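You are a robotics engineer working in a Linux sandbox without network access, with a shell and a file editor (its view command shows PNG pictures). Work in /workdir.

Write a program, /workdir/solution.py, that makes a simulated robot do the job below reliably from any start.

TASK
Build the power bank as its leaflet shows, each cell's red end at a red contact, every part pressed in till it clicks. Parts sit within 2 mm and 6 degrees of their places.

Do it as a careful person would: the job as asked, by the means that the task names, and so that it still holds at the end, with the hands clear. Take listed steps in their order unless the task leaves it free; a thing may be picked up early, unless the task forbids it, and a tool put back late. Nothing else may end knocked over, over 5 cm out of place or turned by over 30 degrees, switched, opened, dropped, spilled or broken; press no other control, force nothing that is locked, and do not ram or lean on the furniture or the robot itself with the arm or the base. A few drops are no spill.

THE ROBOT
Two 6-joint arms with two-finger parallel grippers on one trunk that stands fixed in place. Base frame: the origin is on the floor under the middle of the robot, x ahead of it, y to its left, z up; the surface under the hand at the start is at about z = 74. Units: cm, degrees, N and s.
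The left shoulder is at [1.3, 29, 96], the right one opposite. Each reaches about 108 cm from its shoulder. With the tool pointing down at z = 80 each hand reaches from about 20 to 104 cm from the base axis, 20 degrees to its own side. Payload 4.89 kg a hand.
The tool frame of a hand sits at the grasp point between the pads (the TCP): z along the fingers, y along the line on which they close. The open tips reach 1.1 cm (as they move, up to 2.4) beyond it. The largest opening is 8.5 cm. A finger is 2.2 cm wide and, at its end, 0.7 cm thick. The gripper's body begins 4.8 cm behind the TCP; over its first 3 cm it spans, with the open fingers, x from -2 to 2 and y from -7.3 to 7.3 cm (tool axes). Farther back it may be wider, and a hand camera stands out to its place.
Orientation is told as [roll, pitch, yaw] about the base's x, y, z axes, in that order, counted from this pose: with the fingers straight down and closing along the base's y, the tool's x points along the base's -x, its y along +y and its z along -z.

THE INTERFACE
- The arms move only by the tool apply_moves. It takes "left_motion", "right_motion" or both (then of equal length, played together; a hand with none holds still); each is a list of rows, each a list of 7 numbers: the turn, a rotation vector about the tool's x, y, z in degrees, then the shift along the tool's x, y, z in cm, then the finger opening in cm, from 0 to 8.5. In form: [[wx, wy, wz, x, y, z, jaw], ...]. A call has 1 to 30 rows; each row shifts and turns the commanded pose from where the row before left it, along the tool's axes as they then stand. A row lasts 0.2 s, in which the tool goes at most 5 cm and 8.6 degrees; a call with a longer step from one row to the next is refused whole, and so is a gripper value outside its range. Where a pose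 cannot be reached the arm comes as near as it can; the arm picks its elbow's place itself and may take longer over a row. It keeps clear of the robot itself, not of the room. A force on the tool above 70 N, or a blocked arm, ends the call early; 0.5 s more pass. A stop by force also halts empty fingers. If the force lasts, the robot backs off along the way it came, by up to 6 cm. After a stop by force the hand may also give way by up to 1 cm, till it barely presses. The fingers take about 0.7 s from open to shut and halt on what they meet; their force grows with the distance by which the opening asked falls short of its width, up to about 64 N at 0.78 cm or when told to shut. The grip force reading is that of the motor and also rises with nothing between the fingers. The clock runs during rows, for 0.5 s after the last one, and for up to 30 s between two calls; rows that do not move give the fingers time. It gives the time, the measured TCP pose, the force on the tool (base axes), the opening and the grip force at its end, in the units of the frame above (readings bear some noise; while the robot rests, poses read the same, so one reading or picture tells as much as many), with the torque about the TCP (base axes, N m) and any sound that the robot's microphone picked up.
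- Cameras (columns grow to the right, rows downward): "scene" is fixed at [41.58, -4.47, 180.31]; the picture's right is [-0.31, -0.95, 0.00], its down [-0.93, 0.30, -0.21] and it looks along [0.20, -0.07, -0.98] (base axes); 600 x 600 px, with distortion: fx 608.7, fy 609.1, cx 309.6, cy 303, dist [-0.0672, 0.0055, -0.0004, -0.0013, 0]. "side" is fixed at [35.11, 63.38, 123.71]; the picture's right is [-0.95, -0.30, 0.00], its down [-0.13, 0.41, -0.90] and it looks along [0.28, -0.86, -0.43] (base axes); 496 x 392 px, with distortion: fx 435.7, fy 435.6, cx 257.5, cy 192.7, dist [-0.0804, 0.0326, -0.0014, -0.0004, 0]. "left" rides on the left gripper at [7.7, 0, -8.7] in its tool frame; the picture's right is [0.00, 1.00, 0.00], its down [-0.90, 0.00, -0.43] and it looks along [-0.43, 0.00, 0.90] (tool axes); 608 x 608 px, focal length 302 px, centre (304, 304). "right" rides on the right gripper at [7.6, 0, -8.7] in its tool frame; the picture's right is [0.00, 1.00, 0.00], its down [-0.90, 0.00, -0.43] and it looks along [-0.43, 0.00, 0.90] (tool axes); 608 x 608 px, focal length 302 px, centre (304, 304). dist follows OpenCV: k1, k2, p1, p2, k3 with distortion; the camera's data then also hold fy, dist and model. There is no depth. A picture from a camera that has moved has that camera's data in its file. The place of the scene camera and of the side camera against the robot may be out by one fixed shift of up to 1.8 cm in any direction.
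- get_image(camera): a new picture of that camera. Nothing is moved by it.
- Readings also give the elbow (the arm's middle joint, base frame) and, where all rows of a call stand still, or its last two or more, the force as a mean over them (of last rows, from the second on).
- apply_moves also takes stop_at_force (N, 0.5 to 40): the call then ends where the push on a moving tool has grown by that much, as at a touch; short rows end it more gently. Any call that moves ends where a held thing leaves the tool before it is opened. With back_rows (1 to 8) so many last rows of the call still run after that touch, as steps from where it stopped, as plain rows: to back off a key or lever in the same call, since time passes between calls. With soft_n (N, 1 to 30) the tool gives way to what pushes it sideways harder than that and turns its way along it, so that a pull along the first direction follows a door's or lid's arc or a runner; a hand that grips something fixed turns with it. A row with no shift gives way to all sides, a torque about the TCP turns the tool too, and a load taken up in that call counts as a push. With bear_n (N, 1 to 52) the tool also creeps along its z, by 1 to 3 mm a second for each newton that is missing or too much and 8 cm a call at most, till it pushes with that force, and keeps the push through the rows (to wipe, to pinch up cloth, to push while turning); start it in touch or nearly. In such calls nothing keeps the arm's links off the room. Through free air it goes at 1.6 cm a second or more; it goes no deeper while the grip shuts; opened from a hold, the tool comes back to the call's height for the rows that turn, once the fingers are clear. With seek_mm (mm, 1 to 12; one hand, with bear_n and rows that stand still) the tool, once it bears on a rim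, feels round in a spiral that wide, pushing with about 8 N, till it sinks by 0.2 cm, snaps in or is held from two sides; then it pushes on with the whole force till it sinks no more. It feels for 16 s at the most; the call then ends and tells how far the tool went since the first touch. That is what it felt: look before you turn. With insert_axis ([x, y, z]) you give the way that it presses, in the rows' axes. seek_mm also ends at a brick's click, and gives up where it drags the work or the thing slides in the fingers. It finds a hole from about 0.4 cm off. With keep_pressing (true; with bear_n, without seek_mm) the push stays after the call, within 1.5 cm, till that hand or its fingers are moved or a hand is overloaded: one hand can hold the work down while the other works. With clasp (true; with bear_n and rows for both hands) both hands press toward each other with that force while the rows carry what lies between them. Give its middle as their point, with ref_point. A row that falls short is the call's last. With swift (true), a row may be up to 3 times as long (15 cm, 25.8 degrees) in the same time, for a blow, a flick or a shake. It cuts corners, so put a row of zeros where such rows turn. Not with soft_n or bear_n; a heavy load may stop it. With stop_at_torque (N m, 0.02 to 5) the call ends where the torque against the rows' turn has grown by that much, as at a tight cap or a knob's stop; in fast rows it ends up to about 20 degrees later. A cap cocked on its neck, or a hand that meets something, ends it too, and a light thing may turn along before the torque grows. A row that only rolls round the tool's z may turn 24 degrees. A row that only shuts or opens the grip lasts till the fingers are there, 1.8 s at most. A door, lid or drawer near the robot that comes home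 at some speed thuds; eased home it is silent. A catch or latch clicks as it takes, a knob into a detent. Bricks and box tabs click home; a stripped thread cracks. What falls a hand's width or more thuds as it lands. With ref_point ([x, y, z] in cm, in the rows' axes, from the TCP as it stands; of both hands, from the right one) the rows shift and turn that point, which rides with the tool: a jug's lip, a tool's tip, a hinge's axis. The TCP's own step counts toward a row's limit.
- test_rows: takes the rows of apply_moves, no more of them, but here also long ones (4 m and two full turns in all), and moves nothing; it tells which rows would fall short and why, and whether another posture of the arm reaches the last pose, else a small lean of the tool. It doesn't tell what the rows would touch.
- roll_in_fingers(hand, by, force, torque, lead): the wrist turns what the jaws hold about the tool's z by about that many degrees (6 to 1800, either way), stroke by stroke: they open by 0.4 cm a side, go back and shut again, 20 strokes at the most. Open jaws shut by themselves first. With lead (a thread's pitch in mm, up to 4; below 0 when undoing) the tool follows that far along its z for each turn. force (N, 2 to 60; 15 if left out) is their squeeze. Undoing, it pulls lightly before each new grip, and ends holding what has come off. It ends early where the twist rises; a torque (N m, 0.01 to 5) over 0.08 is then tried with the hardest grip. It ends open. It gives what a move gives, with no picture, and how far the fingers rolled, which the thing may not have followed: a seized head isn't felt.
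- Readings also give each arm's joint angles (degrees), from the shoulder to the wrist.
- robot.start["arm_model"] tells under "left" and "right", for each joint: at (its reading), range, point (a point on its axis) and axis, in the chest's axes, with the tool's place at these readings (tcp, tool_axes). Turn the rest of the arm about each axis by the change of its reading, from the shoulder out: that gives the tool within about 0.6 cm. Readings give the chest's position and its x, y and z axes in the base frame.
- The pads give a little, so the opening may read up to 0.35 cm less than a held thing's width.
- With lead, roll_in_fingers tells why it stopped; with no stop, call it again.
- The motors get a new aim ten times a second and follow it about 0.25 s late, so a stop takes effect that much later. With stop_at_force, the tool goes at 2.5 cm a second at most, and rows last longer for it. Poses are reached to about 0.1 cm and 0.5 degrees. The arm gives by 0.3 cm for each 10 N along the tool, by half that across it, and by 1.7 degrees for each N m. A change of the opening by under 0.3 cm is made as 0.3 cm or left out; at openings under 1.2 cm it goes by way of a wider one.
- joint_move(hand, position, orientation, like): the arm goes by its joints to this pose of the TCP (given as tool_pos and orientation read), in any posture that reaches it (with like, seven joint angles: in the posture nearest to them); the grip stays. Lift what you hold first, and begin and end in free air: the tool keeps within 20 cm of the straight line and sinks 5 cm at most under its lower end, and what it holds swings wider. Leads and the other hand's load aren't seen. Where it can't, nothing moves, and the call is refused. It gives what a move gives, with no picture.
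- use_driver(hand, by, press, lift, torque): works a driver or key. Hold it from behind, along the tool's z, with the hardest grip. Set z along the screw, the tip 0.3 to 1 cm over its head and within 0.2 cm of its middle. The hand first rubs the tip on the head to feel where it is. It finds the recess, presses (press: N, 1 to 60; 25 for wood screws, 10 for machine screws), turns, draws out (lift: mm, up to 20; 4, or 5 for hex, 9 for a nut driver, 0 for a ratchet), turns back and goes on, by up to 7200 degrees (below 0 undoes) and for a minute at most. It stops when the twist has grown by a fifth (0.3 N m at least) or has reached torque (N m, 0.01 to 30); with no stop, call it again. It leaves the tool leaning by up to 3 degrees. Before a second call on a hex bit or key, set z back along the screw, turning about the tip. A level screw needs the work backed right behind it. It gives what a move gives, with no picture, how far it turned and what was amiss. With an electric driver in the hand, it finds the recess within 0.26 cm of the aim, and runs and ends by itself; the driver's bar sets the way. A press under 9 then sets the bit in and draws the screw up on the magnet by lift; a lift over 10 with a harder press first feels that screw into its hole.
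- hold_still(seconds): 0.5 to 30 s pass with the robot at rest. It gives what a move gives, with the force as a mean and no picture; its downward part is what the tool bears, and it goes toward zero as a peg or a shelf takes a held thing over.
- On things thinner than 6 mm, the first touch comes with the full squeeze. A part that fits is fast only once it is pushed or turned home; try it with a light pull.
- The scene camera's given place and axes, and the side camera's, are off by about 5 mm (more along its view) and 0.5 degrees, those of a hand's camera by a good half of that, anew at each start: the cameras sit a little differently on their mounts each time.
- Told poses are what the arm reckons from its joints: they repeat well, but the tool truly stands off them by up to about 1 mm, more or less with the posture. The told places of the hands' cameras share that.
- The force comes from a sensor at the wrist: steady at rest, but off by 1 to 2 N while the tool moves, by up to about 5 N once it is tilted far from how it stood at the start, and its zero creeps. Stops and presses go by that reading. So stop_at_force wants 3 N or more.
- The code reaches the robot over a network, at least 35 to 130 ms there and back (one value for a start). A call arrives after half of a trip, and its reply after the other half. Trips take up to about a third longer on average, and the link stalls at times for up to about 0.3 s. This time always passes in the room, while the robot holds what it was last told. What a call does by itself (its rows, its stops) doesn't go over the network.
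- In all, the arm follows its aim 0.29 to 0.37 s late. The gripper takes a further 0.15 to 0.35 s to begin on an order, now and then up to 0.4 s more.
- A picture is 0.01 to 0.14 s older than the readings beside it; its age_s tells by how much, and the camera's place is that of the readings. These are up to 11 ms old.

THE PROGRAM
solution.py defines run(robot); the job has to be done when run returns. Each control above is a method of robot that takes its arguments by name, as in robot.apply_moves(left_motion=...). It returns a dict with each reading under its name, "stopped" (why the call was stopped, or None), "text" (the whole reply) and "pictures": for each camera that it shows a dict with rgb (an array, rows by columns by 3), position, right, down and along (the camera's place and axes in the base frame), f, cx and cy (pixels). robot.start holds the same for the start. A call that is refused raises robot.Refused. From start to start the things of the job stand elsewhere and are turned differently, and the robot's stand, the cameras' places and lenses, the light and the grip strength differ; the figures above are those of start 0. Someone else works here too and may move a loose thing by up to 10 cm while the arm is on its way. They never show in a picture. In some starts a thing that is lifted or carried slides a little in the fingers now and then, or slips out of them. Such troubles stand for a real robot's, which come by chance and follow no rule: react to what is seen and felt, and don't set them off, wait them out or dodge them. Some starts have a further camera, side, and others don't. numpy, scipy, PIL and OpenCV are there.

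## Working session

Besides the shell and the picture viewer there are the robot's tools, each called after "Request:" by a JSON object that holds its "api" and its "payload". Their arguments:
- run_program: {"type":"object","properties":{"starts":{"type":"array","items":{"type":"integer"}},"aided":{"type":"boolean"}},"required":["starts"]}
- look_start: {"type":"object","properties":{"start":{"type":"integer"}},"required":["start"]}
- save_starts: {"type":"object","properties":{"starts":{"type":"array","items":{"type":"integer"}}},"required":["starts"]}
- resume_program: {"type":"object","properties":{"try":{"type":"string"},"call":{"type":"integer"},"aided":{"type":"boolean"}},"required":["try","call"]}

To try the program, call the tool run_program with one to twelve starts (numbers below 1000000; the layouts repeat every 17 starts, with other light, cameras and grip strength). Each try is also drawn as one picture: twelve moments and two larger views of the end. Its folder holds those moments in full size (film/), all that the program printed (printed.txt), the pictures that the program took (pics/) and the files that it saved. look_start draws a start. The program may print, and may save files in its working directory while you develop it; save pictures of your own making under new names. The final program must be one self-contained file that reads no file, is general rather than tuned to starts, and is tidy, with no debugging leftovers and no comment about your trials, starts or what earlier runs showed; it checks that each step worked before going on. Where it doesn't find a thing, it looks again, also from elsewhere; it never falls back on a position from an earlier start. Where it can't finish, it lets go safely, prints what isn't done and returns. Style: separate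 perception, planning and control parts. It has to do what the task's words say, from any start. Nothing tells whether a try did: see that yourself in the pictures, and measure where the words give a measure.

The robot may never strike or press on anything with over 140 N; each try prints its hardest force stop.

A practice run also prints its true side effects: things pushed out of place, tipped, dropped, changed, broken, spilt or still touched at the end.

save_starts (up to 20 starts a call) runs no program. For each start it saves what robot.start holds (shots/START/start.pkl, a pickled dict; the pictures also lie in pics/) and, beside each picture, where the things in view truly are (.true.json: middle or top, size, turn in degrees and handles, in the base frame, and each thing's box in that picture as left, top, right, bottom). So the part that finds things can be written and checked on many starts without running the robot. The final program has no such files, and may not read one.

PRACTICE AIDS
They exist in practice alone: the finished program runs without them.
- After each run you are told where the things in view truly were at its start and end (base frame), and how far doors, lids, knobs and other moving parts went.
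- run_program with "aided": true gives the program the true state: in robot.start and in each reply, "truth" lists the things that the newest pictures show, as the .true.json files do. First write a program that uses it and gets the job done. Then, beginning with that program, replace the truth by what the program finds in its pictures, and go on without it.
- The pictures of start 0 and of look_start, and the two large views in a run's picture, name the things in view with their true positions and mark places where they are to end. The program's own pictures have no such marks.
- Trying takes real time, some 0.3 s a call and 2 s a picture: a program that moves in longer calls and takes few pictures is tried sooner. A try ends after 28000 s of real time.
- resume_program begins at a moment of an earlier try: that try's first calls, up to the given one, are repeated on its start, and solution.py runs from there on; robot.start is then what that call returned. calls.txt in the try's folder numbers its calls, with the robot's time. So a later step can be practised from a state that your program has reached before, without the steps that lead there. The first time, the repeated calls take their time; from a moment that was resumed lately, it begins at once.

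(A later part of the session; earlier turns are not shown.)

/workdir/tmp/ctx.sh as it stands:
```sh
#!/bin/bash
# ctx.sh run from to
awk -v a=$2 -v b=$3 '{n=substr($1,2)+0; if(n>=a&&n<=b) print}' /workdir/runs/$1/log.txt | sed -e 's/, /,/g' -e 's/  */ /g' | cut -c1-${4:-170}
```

Request:
{"api": "run_program", "payload": {"starts": [9,10,11,12,13,14,15,2,4], "aided": true}}

```text
start 9: the program ran to its end; ended at 695 s after 547 calls; force stops 0; side effects: none; picture: runs/020_start9/film.png
truly, at the start (base frame, cm): white bottom shell middle [51.2, -12.0, 74.7], turned -82.0 degrees; grey middle shell middle [51.4, -41.8, 75.2], turned -119.0 degrees; torch module middle [71.8, -15.1, 75.7], turned -91.0 degrees; green control board middle [75.2, -20.1, 75.8], turned -77.0 degrees; charge display middle [77.4, -14.4, 75.7], turned -73.0 degrees; red blade fuse middle [78.6, -24.8, 75.4], turned -83.0 degrees; red blade fuse middle [73.0, -25.4, 75.4], turned -83.0 degrees; teal top cover middle [71.0, -49.4, 74.6], turned -174.0 degrees; smoked window pane middle [79.4, -31.3, 75.4], turned -90.0 degrees; orange power button middle [65.9, -6.2, 74.6], turned 176.0 degrees; green lithium cell middle [46.2, 6.9, 74.9], turned 34.0 degrees; green lithium cell middle [66.2, 19.8, 75.1], turned -94.0 degrees; green lithium cell middle [70.9, 11.7, 75.4], turned -90.0 degrees; green lithium cell middle [75.1, 11.7, 75.4], turned -90.0 degrees; green lithium cell middle [54.1, 6.3, 74.9], turned -78.0 degrees; green lithium cell middle [66.7, 2.3, 75.4], turned -90.0 degrees
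truly, at the end (base frame, cm): white bottom shell middle [44.5, -10.5, 74.7], turned -93.0 degrees; grey middle shell middle [44.5, -10.5, 76.4], turned -93.0 degrees; torch module middle [44.1, -17.8, 74.7], turned -94.0 degrees; green control board middle [44.1, -18.0, 76.9], turned -94.0 degrees; charge display middle [43.5, -17.9, 77.6], turned -93.0 degrees; red blade fuse middle [43.3, -15.9, 77.2], turned -93.0 degrees; teal top cover middle [44.5, -10.5, 78.0], turned -93.0 degrees; smoked window pane middle [43.5, -17.9, 78.6], turned -93.0 degrees; orange power button middle [45.6, -18.0, 78.6], turned -176.0 degrees; green lithium cell middle [43.3, -11.8, 75.2], turned -93.0 degrees; green lithium cell middle [45.9, -4.9, 75.2], turned -93.0 degrees; green lithium cell middle [43.7, -4.8, 77.2], turned -93.0 degrees; green lithium cell middle [45.9, -4.9, 77.3], turned -93.0 degrees; green lithium cell middle [45.5, -12.0, 75.2], turned -94.0 degrees; green lithium cell middle [43.7, -4.8, 75.1], turned -93.0 degrees; green lithium cell middle [45.5, -12.0, 77.3], turned -93.0 degrees
[547] The power bank is built; every part clicked in.

start 10: the program ran to its end; ended at 1294 s after 896 calls; force stops 1, the hardest at 92 N; side effects: none; picture: runs/020_start10/film.png
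truly, at the start (base frame, cm): white bottom shell middle [56.2, -26.5, 74.7], turned -88.0 degrees; grey middle shell middle [47.3, -29.1, 75.2], turned 102.0 degrees; torch module middle [67.7, -8.7, 75.7], turned -95.0 degrees; green control board middle [70.8, -14.0, 75.8], turned -81.0 degrees; charge display middle [73.3, -8.4, 75.7], turned -77.0 degrees; red blade fuse middle [73.8, -18.8, 75.4], turned -87.0 degrees; red blade fuse middle [68.3, -19.1, 75.4], turned -87.0 degrees; teal top cover middle [78.3, -46.8, 74.6], turned -5.0 degrees; smoked window pane middle [74.2, -25.4, 75.4], turned -94.0 degrees; orange power button middle [79.3, -19.3, 74.6], turned -102.0 degrees; green lithium cell middle [50.1, 3.3, 74.9], turned -37.0 degrees; green lithium cell middle [59.7, 13.9, 75.4], turned -104.0 degrees; green lithium cell middle [65.9, 11.7, 75.4], turned -90.0 degrees; green lithium cell middle [79.8, 11.2, 74.9], turned 75.0 degrees; green lithium cell middle [48.8, -5.6, 74.9], turned -15.0 degrees; green lithium cell middle [61.7, 2.3, 75.4], turned -90.0 degrees
truly, at the end (base frame, cm): white bottom shell middle [38.3, -6.1, 74.7], turned -91.0 degrees; grey middle shell middle [38.3, -6.1, 76.4], turned -91.0 degrees; torch module middle [38.2, -13.4, 74.7], turned -91.0 degrees; green control board middle [70.8, -14.0, 75.8], turned -81.0 degrees; charge display middle [73.3, -8.4, 75.7], turned -77.0 degrees; red blade fuse middle [73.8, -18.8, 75.4], turned -87.0 degrees; red blade fuse middle [68.3, -19.1, 75.4], turned -87.0 degrees; teal top cover middle [78.3, -46.8, 74.6], turned -5.0 degrees; smoked window pane middle [74.2, -25.4, 75.4], turned -94.0 degrees; orange power button middle [79.3, -19.3, 74.6], turned -102.0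 degrees; green lithium cell middle [37.2, -7.5, 75.2], turned -91.0 degrees; green lithium cell middle [39.4, -7.5, 75.1], turned -90.0 degrees; green lithium cell middle [37.3, -0.4, 75.2], turned -91.0 degrees; green lithium cell middle [37.3, -0.4, 77.3], turned -89.0 degrees; green lithium cell middle [39.5, -0.4, 77.2], turned -91.0 degrees; green lithium cell middle [39.5, -0.4, 75.1], turned -92.0 degrees
[895] Giving up: too many setbacks
[896] Not fitted: cell, control board, fuse, fuse, display, top cover, window pane, power button

start 11: the program ran to its end; ended at 667 s after 528 calls; force stops 0; side effects: none; picture: runs/020_start11/film.png
truly, at the start (base frame, cm): white bottom shell middle [43.8, -21.6, 74.7], turned -29.0 degrees; grey middle shell middle [54.9, -43.3, 75.2], turned 104.0 degrees; torch module middle [69.5, -7.3, 75.7], turned -98.0 degrees; green control board middle [72.3, -12.7, 75.8], turned -84.0 degrees; charge display middle [75.1, -7.3, 75.7], turned -80.0 degrees; red blade fuse middle [75.1, -17.7, 75.4], turned -90.0 degrees; red blade fuse middle [69.5, -17.7, 75.4], turned -90.0 degrees; teal top cover middle [70.2, -46.4, 74.6], turned 62.0 degrees; smoked window pane middle [75.1, -24.3, 75.4], turned -97.0 degrees; orange power button middle [57.5, -10.7, 74.6], turned -142.0 degrees; green lithium cell middle [56.0, 8.4, 75.4], turned 171.0 degrees; green lithium cell middle [62.7, 20.8, 74.9], turned -23.0 degrees; green lithium cell middle [65.9, 11.7, 75.4], turned -90.0 degrees; green lithium cell middle [68.2, 19.1, 75.2], turned -114.0 degrees; green lithium cell middle [40.7, -0.8, 74.9], turned 96.0 degrees; green lithium cell middle [61.7, 2.3, 75.4], turned -90.0 degrees
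truly, at the end (base frame, cm): white bottom shell middle [49.2, -6.2, 74.7], turned -90.0 degrees; grey middle shell middle [49.2, -6.2, 76.4], turned -90.0 degrees; torch module middle [49.2, -13.5, 74.7], turned -90.0 degrees; green control board middle [49.2, -13.7, 76.9], turned -90.0 degrees; charge display middle [48.6, -13.7, 77.6], turned -90.0 degrees; teal top cover middle [49.2, -6.2, 78.0], turned -90.0 degrees; smoked window pane middle [48.6, -13.7, 78.6], turned -90.0 degrees; orange power button middle [50.7, -13.7, 78.6], turned 136.0 degrees; green lithium cell middle [48.1, -0.5, 75.2], turned -90.0 degrees; green lithium cell middle [48.1, -0.5, 77.2], turned -90.0 degrees; green lithium cell middle [50.3, -7.6, 77.3], turned -90.0 degrees; green lithium cell middle [50.3, -0.5, 77.2], turned -90.0 degrees; green lithium cell middle [48.1, -7.6, 75.2], turned -90.0 degrees; green lithium cell middle [50.3, -7.6, 75.2], turned -90.0 degrees; green lithium cell middle [50.3, -0.5, 75.1], turned -90.0 degrees; green lithium cell middle [48.1, -7.6, 77.3], turned -90.0 degrees
[528] The power bank is built; every part clicked in.

start 12: the program ran to its end; ended at 558 s after 423 calls; force stops 0; side effects: none; picture: runs/020_start12/film.png
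truly, at the start (base frame, cm): white bottom shell middle [47.1, -24.7, 74.7], turned -180.0 degrees; grey middle shell middle [44.5, -48.3, 75.2], turned 74.0 degrees; torch module middle [69.7, -18.4, 75.7], turned -93.0 degrees; green control board middle [73.0, -23.6, 75.8], turned -79.0 degrees; charge display middle [75.2, -17.9, 75.7], turned -75.0 degrees; red blade fuse middle [76.2, -28.3, 75.4], turned -85.0 degrees; red blade fuse middle [70.6, -28.8, 75.4], turned -85.0 degrees; teal top cover middle [71.8, -54.8, 74.6], turned -87.0 degrees; smoked window pane middle [76.8, -34.9, 75.4], turned -92.0 degrees; orange power button middle [54.2, -13.2, 74.6], turned 3.0 degrees; green lithium cell middle [52.6, 13.2, 74.9], turned 9.0 degrees; green lithium cell middle [62.7, 2.5, 75.4], turned 89.0 degrees; green lithium cell middle [67.0, 6.7, 75.4], turned -92.0 degrees; green lithium cell middle [79.6, 3.7, 74.9], turned 50.0 degrees; green lithium cell middle [58.3, -6.8, 75.4], turned 89.0 degrees; green lithium cell middle [62.5, -6.9, 75.4], turned -91.0 degrees
truly, at the end (base frame, cm): white bottom shell middle [45.3, -10.2, 74.7], turned -91.0 degrees; grey middle shell middle [45.3, -10.2, 76.4], turned -91.0 degrees; torch module middle [45.2, -17.5, 74.7], turned -91.0 degrees; green control board middle [73.0, -23.6, 75.8], turned -79.0 degrees; charge display middle [75.2, -17.9, 75.7], turned -75.0 degrees; red blade fuse middle [70.6, -28.8, 75.4], turned -85.0 degrees; teal top cover middle [71.8, -54.8, 74.6], turned -87.0 degrees; smoked window pane middle [76.8, -34.9, 75.4], turned -92.0 degrees; orange power button middle [54.2, -13.2, 74.6], turned 3.0 degrees; green lithium cell middle [44.3, -4.4, 75.2], turned -92.0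 degrees; green lithium cell middle [46.5, -4.5, 75.2], turned -92.0 degrees; green lithium cell middle [44.2, -11.5, 77.3], turned -91.0 degrees; green lithium cell middle [46.5, -3.8, 77.9], turned -90.0 degrees; green lithium cell middle [44.2, -11.5, 75.2], turned -91.0 degrees; green lithium cell middle [46.4, -11.6, 75.2], turned -91.0 degrees; green lithium cell middle [44.3, -4.4, 77.3], turned -91.0 degrees
[422] Giving up: too many setbacks
[423] Not fitted: cell, control board, fuse, fuse, display, top cover, window pane, power button

start 13: the program ran to its end; ended at 231 s after 184 calls; force stops 0; side effects: none; picture: runs/020_start13/film.png
truly, at the start (base frame, cm): white bottom shell middle [44.3, 11.1, 74.7], turned -97.0 degrees; grey middle shell middle [43.7, -38.6, 75.2], turned -48.0 degrees; torch module middle [74.5, -7.3, 75.7], turned -98.0 degrees; green control board middle [77.3, -12.7, 75.8], turned -84.0 degrees; charge display middle [80.1, -7.3, 75.7], turned -80.0 degrees; red blade fuse middle [80.1, -17.7, 75.4], turned -90.0 degrees; teal top cover middle [77.7, -42.6, 74.6], turned 77.0 degrees; smoked window pane middle [80.1, -24.3, 75.4], turned -97.0 degrees; orange power button middle [62.4, -29.5, 74.6], turned 88.0 degrees; green lithium cell middle [62.5, 11.7, 75.4], turned -90.0 degrees; green lithium cell middle [66.7, 11.7, 75.4], turned 90.0 degrees; green lithium cell middle [70.9, 11.7, 75.4], turned -90.0 degrees; green lithium cell middle [75.1, 11.7, 75.4], turned -90.0 degrees; green lithium cell middle [62.4, 0.4, 75.5], turned -75.0 degrees; green lithium cell middle [66.7, 2.3, 75.4], turned -90.0 degrees; green lithium cell middle [70.9, 2.3, 75.4], turned 90.0 degrees
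truly, at the end (base frame, cm): white bottom shell middle [45.1, 0.3, 74.7], turned -90.0 degrees; grey middle shell middle [43.7, -38.6, 75.2], turned -48.0 degrees; torch module middle [74.5, -7.3, 75.7], turned -98.0 degrees; green control board middle [77.3, -12.7, 75.8], turned -84.0 degrees; charge display middle [80.1, -7.3, 75.7], turned -80.0 degrees; red blade fuse middle [80.1, -17.7, 75.4], turned -90.0 degrees; red blade fuse middle [74.5, -17.7, 75.4], turned -90.0 degrees; teal top cover middle [77.7, -42.6, 74.6], turned 77.0 degrees; smoked window pane middle [80.1, -24.3, 75.4], turned -97.0 degrees; orange power button middle [62.4, -29.5, 74.6], turned 88.0 degrees; green lithium cell middle [48.9, 9.2, 74.9], turned -91.0 degrees; green lithium cell middle [66.7, 11.7, 75.4], turned 90.0 degrees; green lithium cell middle [70.9, 11.7, 75.4], turned -90.0 degrees; green lithium cell middle [75.1, 11.7, 75.4], turned -90.0 degrees; green lithium cell middle [46.2, -1.1, 75.2], turned -90.0 degrees; green lithium cell middle [43.9, -1.0, 75.2], turned -90.0 degrees
[183] Giving up: too many setbacks
[184] Not fitted: cell, cell, torch module, grey middle shell, cell, cell, cell, cell, control board, fuse

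start 14: the program ran to its end; ended at 493 s after 371 calls; force stops 0; side effects: pb cell2 is still touched; picture: runs/020_start14/film.png
truly, at the start (base frame, cm): white bottom shell middle [56.2, -14.9, 74.7], turned 175.0 degrees; grey middle shell middle [59.7, -45.2, 75.2], turned -144.0 degrees; torch module middle [80.6, -9.2, 75.7], turned -95.0 degrees; green control board middle [83.7, -14.5, 75.8], turned -81.0 degrees; charge display middle [86.2, -8.9, 75.7], turned -77.0 degrees; red blade fuse middle [86.8, -19.3, 75.4], turned -87.0 degrees; red blade fuse middle [81.2, -19.6, 75.4], turned -87.0 degrees; teal top cover middle [83.2, -43.3, 74.6], turned 64.0 degrees; smoked window pane middle [87.1, -25.9, 75.4], turned -94.0 degrees; orange power button middle [71.9, -16.0, 74.6], turned -126.0 degrees; green lithium cell middle [69.7, 10.8, 75.4], turned 176.0 degrees; green lithium cell middle [65.5, 18.9, 74.9], turned -172.0 degrees; green lithium cell middle [79.3, 11.6, 75.4], turned 11.0 degrees; green lithium cell middle [88.4, 8.8, 74.9], turned 76.0 degrees; green lithium cell middle [65.5, -0.3, 75.4], turned -97.0 degrees; green lithium cell middle [71.7, 2.3, 75.4], turned -90.0 degrees
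truly, at the end (base frame, cm): white bottom shell middle [45.4, -6.5, 74.7], turned -88.0 degrees; grey middle shell middle [45.4, -6.5, 76.4], turned -88.0 degrees; torch module middle [45.6, -13.8, 74.7], turned -88.0 degrees; green control board middle [83.7, -14.5, 75.8], turned -81.0 degrees; charge display middle [86.2, -8.9, 75.7], turned -77.0 degrees; red blade fuse middle [86.8, -19.3, 75.4], turned -87.0 degrees; red blade fuse middle [81.2, -19.6, 75.4], turned -87.0 degrees; teal top cover middle [83.2, -43.3, 74.6], turned 64.0 degrees; smoked window pane middle [87.1, -25.9, 75.4], turned -94.0 degrees; orange power button middle [71.9, -16.0, 74.6], turned -126.0 degrees; green lithium cell middle [44.1, -0.8, 75.2], turned -89.0 degrees; green lithium cell middle [46.5, -7.9, 75.2], turned -88.0 degrees; green lithium cell middle [74.7, -38.0, 108.2], turned 0.0 degrees; green lithium cell middle [88.4, 8.8, 74.9], turned 76.0 degrees; green lithium cell middle [44.3, -7.9, 75.2], turned -88.0 degrees; green lithium cell middle [44.3, -7.9, 77.3], turned -88.0 degrees
[370] Giving up: too many setbacks
[371] Not fitted: cell, cell, cell, control board, fuse, fuse, display, top cover, window pane, power butt

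start 15: the program ran to its end; ended at 727 s after 563 calls; force stops 0; side effects: none; picture: runs/020_start15/film.png
truly, at the start (base frame, cm): white bottom shell middle [59.1, -22.4, 74.7], turned -21.0 degrees; grey middle shell middle [49.8, -46.7, 75.2], turned -84.0 degrees; torch module middle [74.5, -17.3, 75.7], turned -98.0 degrees; green control board middle [77.3, -22.7, 75.8], turned -84.0 degrees; charge display middle [80.1, -17.3, 75.7], turned -80.0 degrees; red blade fuse middle [80.1, -27.7, 75.4], turned -90.0 degrees; red blade fuse middle [74.5, -27.7, 75.4], turned -90.0 degrees; teal top cover middle [63.7, -54.6, 74.6], turned -78.0 degrees; smoked window pane middle [80.1, -34.3, 75.4], turned -97.0 degrees; orange power button middle [82.8, -10.8, 74.6], turned -76.0 degrees; green lithium cell middle [59.3, 2.0, 75.4], turned 0.0 degrees; green lithium cell middle [66.7, 1.7, 75.4], turned 90.0 degrees; green lithium cell middle [70.9, 1.7, 75.4], turned -90.0 degrees; green lithium cell middle [83.2, 3.8, 74.9], turned 148.0 degrees; green lithium cell middle [62.5, -7.7, 75.4], turned 90.0 degrees; green lithium cell middle [66.7, -7.7, 75.4], turned -90.0 degrees
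truly, at the end (base frame, cm): white bottom shell middle [44.2, -8.0, 74.7], turned -90.0 degrees; grey middle shell middle [44.2, -8.0, 76.4], turned -90.0 degrees; torch module middle [44.2, -15.3, 74.7], turned -90.0 degrees; green control board middle [44.2, -15.4, 76.9], turned -89.0 degrees; charge display middle [43.6, -15.4, 77.6], turned -90.0 degrees; teal top cover middle [44.2, -8.0, 78.0], turned -90.0 degrees; smoked window pane middle [43.6, -15.4, 78.6], turned -90.0 degrees; orange power button middle [45.7, -15.4, 78.6], turned -67.0 degrees; green lithium cell middle [43.1, -9.4, 75.2], turned -90.0 degrees; green lithium cell middle [43.1, -9.4, 77.2], turned -90.0 degrees; green lithium cell middle [45.3, -2.3, 75.2], turned -90.0 degrees; green lithium cell middle [45.3, -2.3, 77.3], turned -91.0 degrees; green lithium cell middle [43.0, -2.3, 75.1], turned -90.0 degrees; green lithium cell middle [45.3, -9.4, 75.1], turned -90.0 degrees; green lithium cell middle [45.3, -9.4, 77.3], turned -90.0 degrees; green lithium cell middle [43.0, -2.3, 77.3], turned -90.0 degrees
[563] The power bank is built; every part clicked in.

start 2: the program ran to its end; ended at 690 s after 527 calls; force stops 0; side effects: none; picture: runs/020_start2/film.png
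truly, at the start (base frame, cm): white bottom shell middle [58.7, -12.6, 74.7], turned 138.0 degrees; grey middle shell middle [50.9, -36.8, 75.2], turned -145.0 degrees; torch module middle [79.5, -7.3, 75.7], turned -98.0 degrees; green control board middle [82.3, -12.7, 75.8], turned -84.0 degrees; charge display middle [85.1, -7.3, 75.7], turned -80.0 degrees; red blade fuse middle [85.1, -17.7, 75.4], turned -90.0 degrees; red blade fuse middle [79.5, -17.7, 75.4], turned -90.0 degrees; teal top cover middle [75.2, -41.1, 74.6], turned 76.0 degrees; smoked window pane middle [85.1, -24.3, 75.4], turned -97.0 degrees; orange power button middle [72.6, -16.1, 74.6], turned 127.0 degrees; green lithium cell middle [50.3, 7.4, 74.9], turned -45.0 degrees; green lithium cell middle [71.7, 11.7, 75.4], turned 90.0 degrees; green lithium cell middle [72.6, 21.0, 74.9], turned 14.0 degrees; green lithium cell middle [80.1, 11.7, 75.4], turned -90.0 degrees; green lithium cell middle [57.7, -1.8, 74.9], turned -1.0 degrees; green lithium cell middle [71.7, 2.3, 75.4], turned -90.0 degrees
truly, at the end (base frame, cm): white bottom shell middle [40.0, -9.9, 74.7], turned -89.0 degrees; grey middle shell middle [40.0, -9.9, 76.4], turned -89.0 degrees; torch module middle [40.2, -17.2, 74.7], turned -89.0 degrees; green control board middle [40.2, -17.4, 76.9], turned -88.0 degrees; charge display middle [39.6, -17.4, 77.6], turned -89.0 degrees; teal top cover middle [40.0, -9.9, 78.0], turned -89.0 degrees; smoked window pane middle [39.6, -17.4, 78.6], turned -89.0 degrees; orange power button middle [41.7, -17.4, 78.6], turned 135.0 degrees; green lithium cell middle [41.2, -11.3, 75.2], turned -89.0 degrees; green lithium cell middle [41.1, -4.2, 75.2], turned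 -89.0 degrees; green lithium cell middle [38.8, -4.3, 77.3], turned -90.0 degrees; green lithium cell middle [41.1, -4.2, 77.3], turned -90.0 degrees; green lithium cell middle [39.0, -11.4, 75.2], turned -90.0 degrees; green lithium cell middle [38.8, -4.3, 75.2], turned -89.0 degrees; green lithium cell middle [41.2, -11.3, 77.3], turned -90.0 degrees; green lithium cell middle [39.0, -11.4, 77.3], turned -89.0 degrees
[527] The power bank is built; every part clicked in.

start 4: the program ran to its end; ended at 564 s after 409 calls; force stops 0; side effects: none; picture: runs/020_start4/film.png
truly, at the start (base frame, cm): white bottom shell middle [58.5, -13.2, 74.7], turned -13.0 degrees; grey middle shell middle [43.0, -18.7, 75.2], turned 100.0 degrees; torch module middle [73.4, -9.4, 75.7], turned -98.0 degrees; green control board middle [76.2, -14.8, 75.8], turned -84.0 degrees; charge display middle [79.0, -9.4, 75.7], turned -80.0 degrees; red blade fuse middle [79.0, -19.8, 75.4], turned -90.0 degrees; red blade fuse middle [73.4, -19.8, 75.4], turned -90.0 degrees; teal top cover middle [69.2, -49.8, 74.6], turned -16.0 degrees; smoked window pane middle [79.0, -26.4, 75.4], turned -97.0 degrees; orange power button middle [66.6, -27.1, 74.6], turned -59.0 degrees; green lithium cell middle [53.6, 11.2, 74.9], turned 96.0 degrees; green lithium cell middle [66.7, 11.7, 75.4], turned 90.0 degrees; green lithium cell middle [63.7, 18.7, 74.9], turned 20.0 degrees; green lithium cell middle [80.0, 11.3, 75.2], turned -164.0 degrees; green lithium cell middle [49.7, -3.0, 74.9], turned 141.0 degrees; green lithium cell middle [66.7, 0.6, 75.4], turned 93.0 degrees
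truly, at the end (base frame, cm): white bottom shell middle [57.1, -20.1, 74.7], turned -90.0 degrees; grey middle shell middle [57.1, -20.1, 76.4], turned -90.0 degrees; torch module middle [57.0, -27.4, 74.7], turned -90.0 degrees; green control board middle [76.2, -14.8, 75.8], turned -84.0 degrees; charge display middle [79.0, -9.4, 75.7], turned -80.0 degrees; red blade fuse middle [79.0, -19.8, 75.4], turned -90.0 degrees; red blade fuse middle [73.4, -19.8, 75.4], turned -90.0 degrees; teal top cover middle [69.2, -49.8, 74.6], turned -16.0 degrees; smoked window pane middle [79.0, -26.4, 75.4], turned -97.0 degrees; orange power button middle [66.6, -27.1, 74.6], turned -59.0 degrees; green lithium cell middle [55.9, -21.5, 77.3], turned -90.0 degrees; green lithium cell middle [58.2, -21.5, 77.3], turned -90.0 degrees; green lithium cell middle [56.0, -14.4, 77.3], turned -90.0 degrees; green lithium cell middle [58.2, -13.7, 77.9], turned -90.0 degrees; green lithium cell middle [55.9, -21.5, 75.2], turned -90.0 degrees; green lithium cell middle [56.0, -14.4, 75.2], turned -90.0 degrees
[408] Giving up: too many setbacks
[409] Not fitted: cell, control board, fuse, fuse, display, top cover, window pane, power button
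```

```bash
cd /workdir; for s in 10 12 13 14 4; do echo "--- $s"; grep -E "PRINT|=====|left the tool" runs/020_start$s/log.txt | sed -e 's/, /,/g' | cut -c1-150 | grep -v "===== [0-3] cell" | tail -n 32; done
```

```text
--- 10
[0] ===== lay_out_shell  t=0
[25] ===== calibrate  t=37.5
[43] ===== calibrate  t=58.7
[169] ===== 4 torch module t=217.5
[194] ===== 5 grey middle shell t=248.2
[265] ===== 6 cell t=340.4
[291] ===== 7 cell t=378.3
[317] ===== 8 cell t=410.7
[343] ===== 9 cell t=444.4
[389] PRINT Setback: the right arm stopped: stopped in row 1 (right hand): the force on the tool passed its limit at 92 N (the readings are from after
[451] PRINT Setback: no cell is to be had
[523] PRINT Setback: no cell is to be had
[605] PRINT Setback: no cell is to be had
[667] PRINT Setback: no cell is to be had
[739] PRINT Setback: no cell is to be had
[821] PRINT Setback: no cell is to be had
[893] PRINT Setback: no cell is to be had
[895] PRINT Giving up: too many setbacks
[896] PRINT Not fitted: cell,control board,fuse,fuse,display,top cover,window pane,power button
--- 12
[0] ===== lay_out_shell  t=0
[26] ===== calibrate  t=39.7
[44] ===== calibrate  t=65.6
[190] ===== 4 torch module t=256.5
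[217] ===== 5 grey middle shell t=293.2
[245] ===== 6 cell t=333.7
[271] ===== 7 cell t=365.1
[298] ===== 8 cell t=398.0
[324] ===== 9 cell t=436.0
[369] PRINT Setback: the cell has not clicked in
[378] PRINT Setback: the right arm stopped: stopped in row 2 (right hand): the force on the tool changed by as much as was asked; the commanded pose n
[385] PRINT Setback: the right arm stopped: stopped in row 2 (right hand): the force on the tool changed by as much as was asked; the commanded pose n
[392] PRINT Setback: the right arm stopped: stopped in row 2 (right hand): the force on the tool changed by as much as was asked; the commanded pose n
[399] PRINT Setback: the right arm stopped: stopped in row 2 (right hand): the force on the tool changed by as much as was asked; the commanded pose n
[406] PRINT Setback: the right arm stopped: stopped in row 2 (right hand): the force on the tool changed by as much as was asked; the commanded pose n
[413] PRINT Setback: the right arm stopped: stopped in row 2 (right hand): the force on the tool changed by as much as was asked; the commanded pose n
[420] PRINT Setback: the right arm stopped: stopped in row 2 (right hand): the force on the tool changed by as much as was asked; the commanded pose n
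[422] PRINT Giving up: too many setbacks
[423] PRINT Not fitted: cell,control board,fuse,fuse,display,top cover,window pane,power button
--- 13
[0] ===== lay_out_shell  t=0
[25] ===== calibrate  t=37.0
[43] ===== calibrate  t=57.8
[129] l 8 [46.6,6.86,79.96] [0.5,0.2,-90.0] tip 3.62 F [0.0,-0.9,0.0] w 1.44 0.1  stopped in row 6 (left hand): the held thing left the tool; the comm
[129] PRINT Setback: the left arm stopped: stopped in row 6 (left hand): the held thing left the tool; the commanded pose is now the measured one
[139] PRINT Setback: the left arm stopped: stopped in row 2 (left hand): the force on the tool changed by as much as was asked; the commanded pose now
[146] PRINT Setback: the left arm stopped: stopped in row 2 (left hand): the force on the tool changed by as much as was asked; the commanded pose now
[153] PRINT Setback: the left arm stopped: stopped in row 2 (left hand): the force on the tool changed by as much as was asked; the commanded pose now
[160] PRINT Setback: the left arm stopped: stopped in row 2 (left hand): the force on the tool changed by as much as was asked; the commanded pose now
[167] PRINT Setback: the left arm stopped: stopped in row 2 (left hand): the force on the tool changed by as much as was asked; the commanded pose now
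[174] PRINT Setback: the left arm stopped: stopped in row 2 (left hand): the force on the tool changed by as much as was asked; the commanded pose now
[181] PRINT Setback: the left arm stopped: stopped in row 2 (left hand): the force on the tool changed by as much as was asked; the commanded pose now
[183] PRINT Giving up: too many setbacks
[184] PRINT Not fitted: cell,cell,torch module,grey middle shell,cell,cell,cell,cell,control board,fuse,fuse,display,top cover,window pane,power butto
--- 14
[0] ===== lay_out_shell  t=0
[25] ===== calibrate  t=41.0
[43] ===== calibrate  t=67.3
[168] ===== 4 torch module t=239.4
[195] ===== 5 grey middle shell t=277.7
[224] ===== 6 cell t=314.9
[249] ===== 7 cell t=345.1
[295] PRINT Setback: the cell has not clicked in
[317] PRINT Setback: the cell does not enter its seat
[326] PRINT Setback: the cell does not enter its seat
[335] PRINT Setback: the cell does not enter its seat
[343] PRINT Setback: the cell does not enter its seat
[351] PRINT Setback: the cell does not enter its seat
[360] PRINT Setback: the cell does not enter its seat
[368] PRINT Setback: the cell does not enter its seat
[370] PRINT Giving up: too many setbacks
[371] PRINT Not fitted: cell,cell,cell,control board,fuse,fuse,display,top cover,window pane,power button
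--- 4
[0] ===== lay_out_shell  t=0
[26] ===== calibrate  t=41.2
[44] ===== calibrate  t=63.2
[163] ===== 4 torch module t=232.3
[193] ===== 5 grey middle shell t=268.8
[223] ===== 6 cell t=315.1
[248] ===== 7 cell t=353.2
[273] ===== 8 cell t=391.0
[305] ===== 9 cell t=435.9
[355] PRINT Setback: the cell has not clicked in
[364] PRINT Setback: the left arm stopped: stopped in row 2 (left hand): the force on the tool changed by as much as was asked; the commanded pose now
[371] PRINT Setback: the left arm stopped: stopped in row 2 (left hand): the force on the tool changed by as much as was asked; the commanded pose now
[378] PRINT Setback: the left arm stopped: stopped in row 2 (left hand): the force on the tool changed by as much as was asked; the commanded pose now
[385] PRINT Setback: the left arm stopped: stopped in row 2 (left hand): the force on the tool changed by as much as was asked; the commanded pose now
[392] PRINT Setback: the left arm stopped: stopped in row 2 (left hand): the force on the tool changed by as much as was asked; the commanded pose now
[399] PRINT Setback: the left arm stopped: stopped in row 2 (left hand): the force on the tool changed by as much as was asked; the commanded pose now
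[406] PRINT Setback: the left arm stopped: stopped in row 2 (left hand): the force on the tool changed by as much as was asked; the commanded pose now
[408] PRINT Giving up: too many setbacks
[409] PRINT Not fitted: cell,control board,fuse,fuse,display,top cover,window pane,power button
```

```bash
cd /workdir; tmp/ctx.sh 020_start12 334 378 150; echo; tmp/ctx.sh 020_start4 313 340 150
```

```text
[334] r 3 [46.21,-3.94,81.69] [0.1,1.3,-90.7] tip 5.34 F [-0.8,-0.3,-0.5] w 1.84 20.0 
[335] fit cell [335] (46.19,-3.89,79.69) y-90.5 p0.2 r0.1 [0.63] err [-0.11 0.11 0.09] 0.5 tilt 1 inhand (-0.00,-0.02,-2.00) y0.2 p-1.1 r-0.0
[335] fit grey middle shell [335] (45.04,-9.58,75.29) y-90.1 p0.0 r-0.0 [0.52] err [-0.06 0.92 0.08] -0.1 tilt 0 
[336] r 2 [46.21,-3.94,81.68] [0.1,1.3,-90.2] tip 5.33 F [-0.2,-0.5,-0.5] w 1.84 20.0 
[337] r 2 [46.21,-3.93,80.93] [0.1,1.3,-90.2] tip 4.58 F [-0.4,-1.4,-0.2] w 1.84 20.0 
[338] r 1 [46.18,-3.94,80.7] [0.1,1.3,-90.2] tip 4.35 F [-0.8,0.0,-0.2] w 1.84 20.1 
[339] r 1 [46.19,-3.94,80.52] [0.1,1.3,-90.2] tip 4.17 F [-0.8,-0.4,1.4] w 1.84 20.6 
[340] r 3 [46.19,-3.94,80.51] [0.1,1.3,-90.2] tip 4.17 F [-0.5,-0.2,0.7] w 2.24 0.0 
[341] r 4 [46.19,-3.85,82.99] [0.1,1.3,-90.2] tip 6.65 F [-0.2,-0.1,-0.5] w 2.24 0.0 
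[342] fit cell [342] (46.09,-3.79,77.91) y-89.6 p1.4 r-0.0 [0.65] err [-0.11 0.31 0.01] 0.4 tilt 14 
[342] fit grey middle shell [342] (45.03,-9.62,75.32) y-90.1 p0.0 r-0.0 [0.6] err [-0.07 0.88 0.11] -0.1 tilt 0 
[343] r 2 [46.19,-3.94,83.17] [0.1,0.3,-90.2] tip 6.84 F [-0.7,-1.4,-0.2] w 0.0 45.5 
[344] r 3 [46.19,-3.94,83.17] [0.1,0.3,-90.2] tip 6.84 F [-0.8,-1.6,-0.1] w 0.0 45.6 
[345] r 2 [46.2,-3.93,81.51] [0.1,0.3,-90.2] tip 5.18 F [-0.5,-1.2,1.4] w 0.0 45.7 
[346] r 1 [46.22,-3.92,81.46] [0.1,0.4,-90.1] tip 5.13 F [-1.4,-1.9,8.0] w 0.0 52.0 
[347] r 1 [46.16,-3.93,81.42] [0.2,0.5,-90.1] tip 5.09 F [-1.4,-3.5,14.8] w 0.0 51.7 
[348] r 1 [46.17,-3.89,81.41] [0.3,0.5,-90.1] tip 5.08 F [-1.2,-6.2,20.3] w 0.0 52.4 
[349] r 1 [46.19,-3.88,81.38] [0.3,0.8,-90.1] tip 5.05 F [-2.4,-5.0,27.3] w 0.0 51.9 
[350] r 1 [46.23,-3.84,81.36] [0.4,1.0,-90.1] tip 5.03 F [-4.1,-6.7,34.9] w 0.0 51.7 
[351] r 1 [46.24,-3.78,81.34] [0.4,1.0,-90.1] tip 5.01 F [-3.2,-5.2,41.3] w 0.0 52.2 
[352] r 1 [46.25,-3.77,81.33] [0.6,1.3,-90.1] tip 5.00 F [-1.4,-3.5,48.4] w 0.0 51.9 
[353] r 1 [46.25,-3.77,81.32] [0.8,1.6,-90.1] tip 4.99 F [0.2,-1.6,52.4] w 0.0 52.3 
[354] r 4 [46.12,-3.88,83.15] [-0.1,0.0,-90.1] tip 6.82 F [-0.6,-0.1,-0.2] w 0.0 45.9 
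[355] r 3 [46.12,-3.87,83.16] [-0.1,0.0,-90.1] tip 6.83 F [-0.5,-0.2,-0.2] w 2.28 0.0 
[356] fit cell [356] (46.21,-3.61,77.92) y-89.2 p1.5 r0.0 [0.65] err [-0.09 0.29 0.02] -0.2 tilt 17 
[356] fit grey middle shell [356] (45.15,-9.40,75.35) y-90.4 p0.0 r-0.0 [0.58] err [-0.05 0.9 0.14] 0.6 tilt 0 
[357] r 2 [46.25,-3.67,83.15] [-0.1,0.0,-90.1] tip 6.82 F [-0.8,-0.6,-0.3] w 0.0 49.7 
[358] r 3 [46.25,-3.67,83.16] [-0.1,0.0,-90.1] tip 6.83 F [-0.9,-0.6,-0.2] w 0.0 49.7 
[359] r 2 [46.26,-3.64,81.52] [-0.1,0.0,-90.6] tip 5.19 F [-0.3,-0.9,1.1] w 0.0 49.7 
[360] r 1 [46.3,-3.63,81.45] [0.0,0.1,-90.6] tip 5.12 F [-0.9,-1.7,7.0] w 0.0 51.8 
[361] r 1 [46.32,-3.63,81.44] [0.0,0.4,-90.5] tip 5.11 F [-1.8,-0.5,12.4] w 0.0 51.4 
[362] r 1 [46.35,-3.64,81.43] [0.0,0.5,-90.5] tip 5.10 F [-2.9,-1.5,19.7] w 0.0 51.7 
[363] r 1 [46.36,-3.65,81.41] [0.1,0.8,-90.5] tip 5.08 F [-2.5,-0.4,26.3] w 0.0 51.6 
[364] r 1 [46.39,-3.65,81.39] [0.2,1.0,-90.5] tip 5.06 F [-3.7,-1.8,33.7] w 0.0 52.1 
[365] r 1 [46.42,-3.63,81.37] [0.4,1.1,-90.5] tip 5.04 F [-3.3,-3.3,40.3] w 0.0 52.1 
[366] r 1 [46.42,-3.63,81.35] [0.6,1.4,-90.5] tip 5.02 F [-2.2,-1.5,46.9] w 0.0 51.4 
[367] r 1 [46.42,-3.63,81.35] [0.8,1.6,-90.6] tip 5.02 F [-0.3,-2.2,51.7] w 0.0 52.0 
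[368] r 4 [46.34,-3.7,83.2] [-0.1,0.0,-90.6] tip 6.87 F [-0.7,-0.6,-0.4] w 0.0 49.9 
[369] r 3 [46.34,-3.7,83.21] [-0.1,0.0,-90.6] tip 6.88 F [-0.7,-0.5,-0.2] w 2.28 0.0 
[369] PRINT Setback: the cell has not clicked in
[370] r 2 [46.34,-3.7,83.2] [-0.1,0.0,-90.6] tip 6.87 F [-0.8,-0.8,-0.2] w 2.28 0.1 
[371] r 2 [46.34,-3.7,83.2] [-0.1,0.0,-90.6] tip 6.87 F [-1.0,-0.8,-0.4] w 2.28 0.0 
[372] r 3 [46.29,-10.63,82.7] [-0.1,1.6,-89.1] tip 6.41 F [-0.9,0.7,0.7] w 3.0 0.0 
[373] sight cell 373 
[373] sight cell 373 0.74 (46.31,-11.41,77.62) y-91. | 0.73 (44.24,-4.44,77.61) y-91. | 0.68 (46.36,-3.88,77.62) y-89. | 0.62 (46.32,-10.81,78.37) y-9
[374] r 2 [44.16,-11.4,82.47] [-0.1,-0.1,-91.3] tip 6.18 F [-0.9,-0.8,0.0] w 3.0 0.0 
[375] sight cell 375 
[375] sight cell 375 0.77 (44.10,-11.36,77.62) y-91. | 0.75 (44.21,-4.49,77.61) y-91. | 0.66 (44.11,-10.45,77.62) y89 | 0.61 (46.39,-3.87,77.62) y-90
[376] r 3 [44.17,-4.4,82.44] [-0.2,-0.1,-91.2] tip 6.15 F [-0.2,-0.7,-0.2] w 3.0 0.2 
[377] fit cell [375,377] (44.20,-4.47,77.35) y-91.2 p1.4 r-0.2 [0.79 0.69] err [-0.1 0.03 0.05] -0.2 tilt 5 
[378] r 3 [44.27,-4.43,81.27] [-0.1,-0.1,-91.2] tip 4.98 F [-1.5,-1.3,2.6] w 3.0 0.0 stopped in row 2 (right hand): the force on the tool changed by a
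[378] PRINT Setback: the right arm stopped: stopped in row 2 (right hand): the force on the tool changed by as much as was asked; the commanded pose n

[313] l 13 [57.86,-14.19,81.69] [-0.1,0.0,-89.9] tip 5.34 F [-0.5,0.0,-0.4] w 1.8 17.3 
[314] fit cell [314] (57.89,-14.13,79.60) y-89.8 p-0.4 r-0.1 [0.6] err [-0.01 0.07 0.1 ] 0.2 tilt 12 inhand (-0.06,0.04,-2.09) y0.1 p-0.4 r0.0
[314] fit grey middle shell [314] (56.85,-19.18,75.21) y-90.0 p0.0 r0.0 [0.55] err [-0.05 0.82 0. ] 0.0 tilt 0 
[315] l 3 [57.91,-13.52,81.7] [0.1,0.4,-89.9] tip 5.35 F [-0.3,-0.8,-0.7] w 1.8 16.7 
[316] fit cell [316] (57.91,-13.42,79.61) y-89.8 p0.1 r0.1 [0.61] err [0.01 0.08 0.11] 0.2 tilt 12 inhand (-0.09,-0.01,-2.09) y0.1 p-0.3 r0.0
[316] fit grey middle shell [316] (56.93,-19.07,75.24) y-89.1 p0.0 r-0.0 [0.53] err [0.03 0.93 0.03] 0.9 tilt 0 
[317] l 2 [57.94,-13.44,81.79] [0.1,0.4,-89.4] tip 5.44 F [-0.8,-0.9,-1.0] w 1.8 17.1 
[318] l 2 [57.94,-13.42,80.98] [0.1,0.4,-89.4] tip 4.63 F [-0.8,-0.1,-0.2] w 1.8 16.9 
[319] l 1 [57.95,-13.44,80.76] [0.1,0.4,-89.4] tip 4.41 F [-0.7,-0.3,-0.1] w 1.8 17.0 
[320] l 1 [57.97,-13.43,80.63] [0.2,0.6,-89.4] tip 4.28 F [-1.3,0.6,3.5] w 1.8 16.6 
[321] l 1 [57.99,-13.44,80.6] [0.1,0.5,-89.3] tip 4.25 F [-1.3,0.3,6.1] w 1.8 17.2 
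[322] l 3 [57.99,-13.45,80.6] [0.0,0.5,-89.3] tip 4.26 F [-0.4,0.0,0.2] w 2.23 0.0 
[323] l 4 [57.97,-13.45,83.06] [0.0,0.5,-89.3] tip 6.72 F [-0.7,-0.4,-1.2] w 2.23 0.0 
[324] fit cell [324] (57.94,-13.26,77.85) y-89.1 p1.4 r-0.0 [0.61] err [-0.06 0.34 -0.05] -0.1 tilt 17 
[324] fit grey middle shell [324] (56.93,-19.11,75.29) y-89.4 p0.0 r-0.0 [0.54] err [0.03 0.89 0.08] 0.6 tilt 0 
[325] l 2 [57.99,-13.41,83.11] [-0.2,0.0,-89.3] tip 6.78 F [-0.7,-0.2,-0.6] w 0.0 37.3 
[326] l 3 [57.99,-13.41,83.11] [-0.2,0.0,-89.3] tip 6.78 F [-0.7,0.0,-0.4] w 0.0 36.7 
[327] l 2 [57.97,-13.39,81.48] [-0.2,0.0,-89.3] tip 5.15 F [-0.5,-0.5,1.0] w 0.0 38.3 
[328] l 1 [57.99,-13.38,81.44] [-0.1,0.1,-89.3] tip 5.11 F [-0.9,0.8,6.3] w 0.0 40.7 
[329] l 1 [58.04,-13.39,81.42] [-0.1,0.2,-89.3] tip 5.09 F [-1.8,1.5,12.5] w 0.0 41.2 
[330] l 1 [58.02,-13.4,81.4] [0.0,0.2,-89.3] tip 5.07 F [-2.3,0.8,18.0] w 0.0 40.7 
[331] l 1 [58.04,-13.41,81.39] [0.1,0.3,-89.3] tip 5.06 F [-3.1,1.9,24.1] w 0.0 40.9 
[332] l 1 [58.04,-13.42,81.39] [0.3,0.2,-89.3] tip 5.06 F [-1.7,1.0,27.7] w 0.0 40.8 
[333] l 1 [58.04,-13.43,81.38] [0.5,0.2,-89.3] tip 5.05 F [-0.7,0.2,33.0] w 0.0 41.0 
[334] l 1 [58.05,-13.43,81.37] [0.5,0.3,-89.3] tip 5.04 F [-1.8,1.3,38.9] w 0.0 40.8 
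[335] l 1 [58.04,-13.44,81.37] [0.7,0.3,-89.3] tip 5.04 F [-0.9,0.2,44.4] w 0.0 40.5 
[336] l 1 [58.05,-13.46,81.37] [0.8,0.3,-89.3] tip 5.04 F [-1.8,1.2,50.1] w 0.0 40.8 
[337] l 1 [58.05,-13.45,81.37] [0.9,0.2,-89.4] tip 5.04 F [-1.6,-1.3,55.7] w 0.0 40.6 
[338] l 5 [57.95,-13.33,83.12] [0.0,-0.1,-89.4] tip 6.79 F [-0.1,-0.1,-0.8] w 0.0 37.3 
[339] l 3 [57.95,-13.33,83.12] [0.0,-0.1,-89.4] tip 6.79 F [-0.3,0.0,-0.6] w 2.29 0.0 
[340] fit cell [340] (58.05,-13.27,77.90) y-89.1 p1.6 r0.0 [0.6] err [-0.05 0.33 -0. ] -0.1 tilt 17 
[340] fit grey middle shell [340] (56.99,-19.09,75.30) y-89.8 p0.0 r-0.0 [0.44] err [-0.01 0.91 0.09] 0.2 tilt 0 
```

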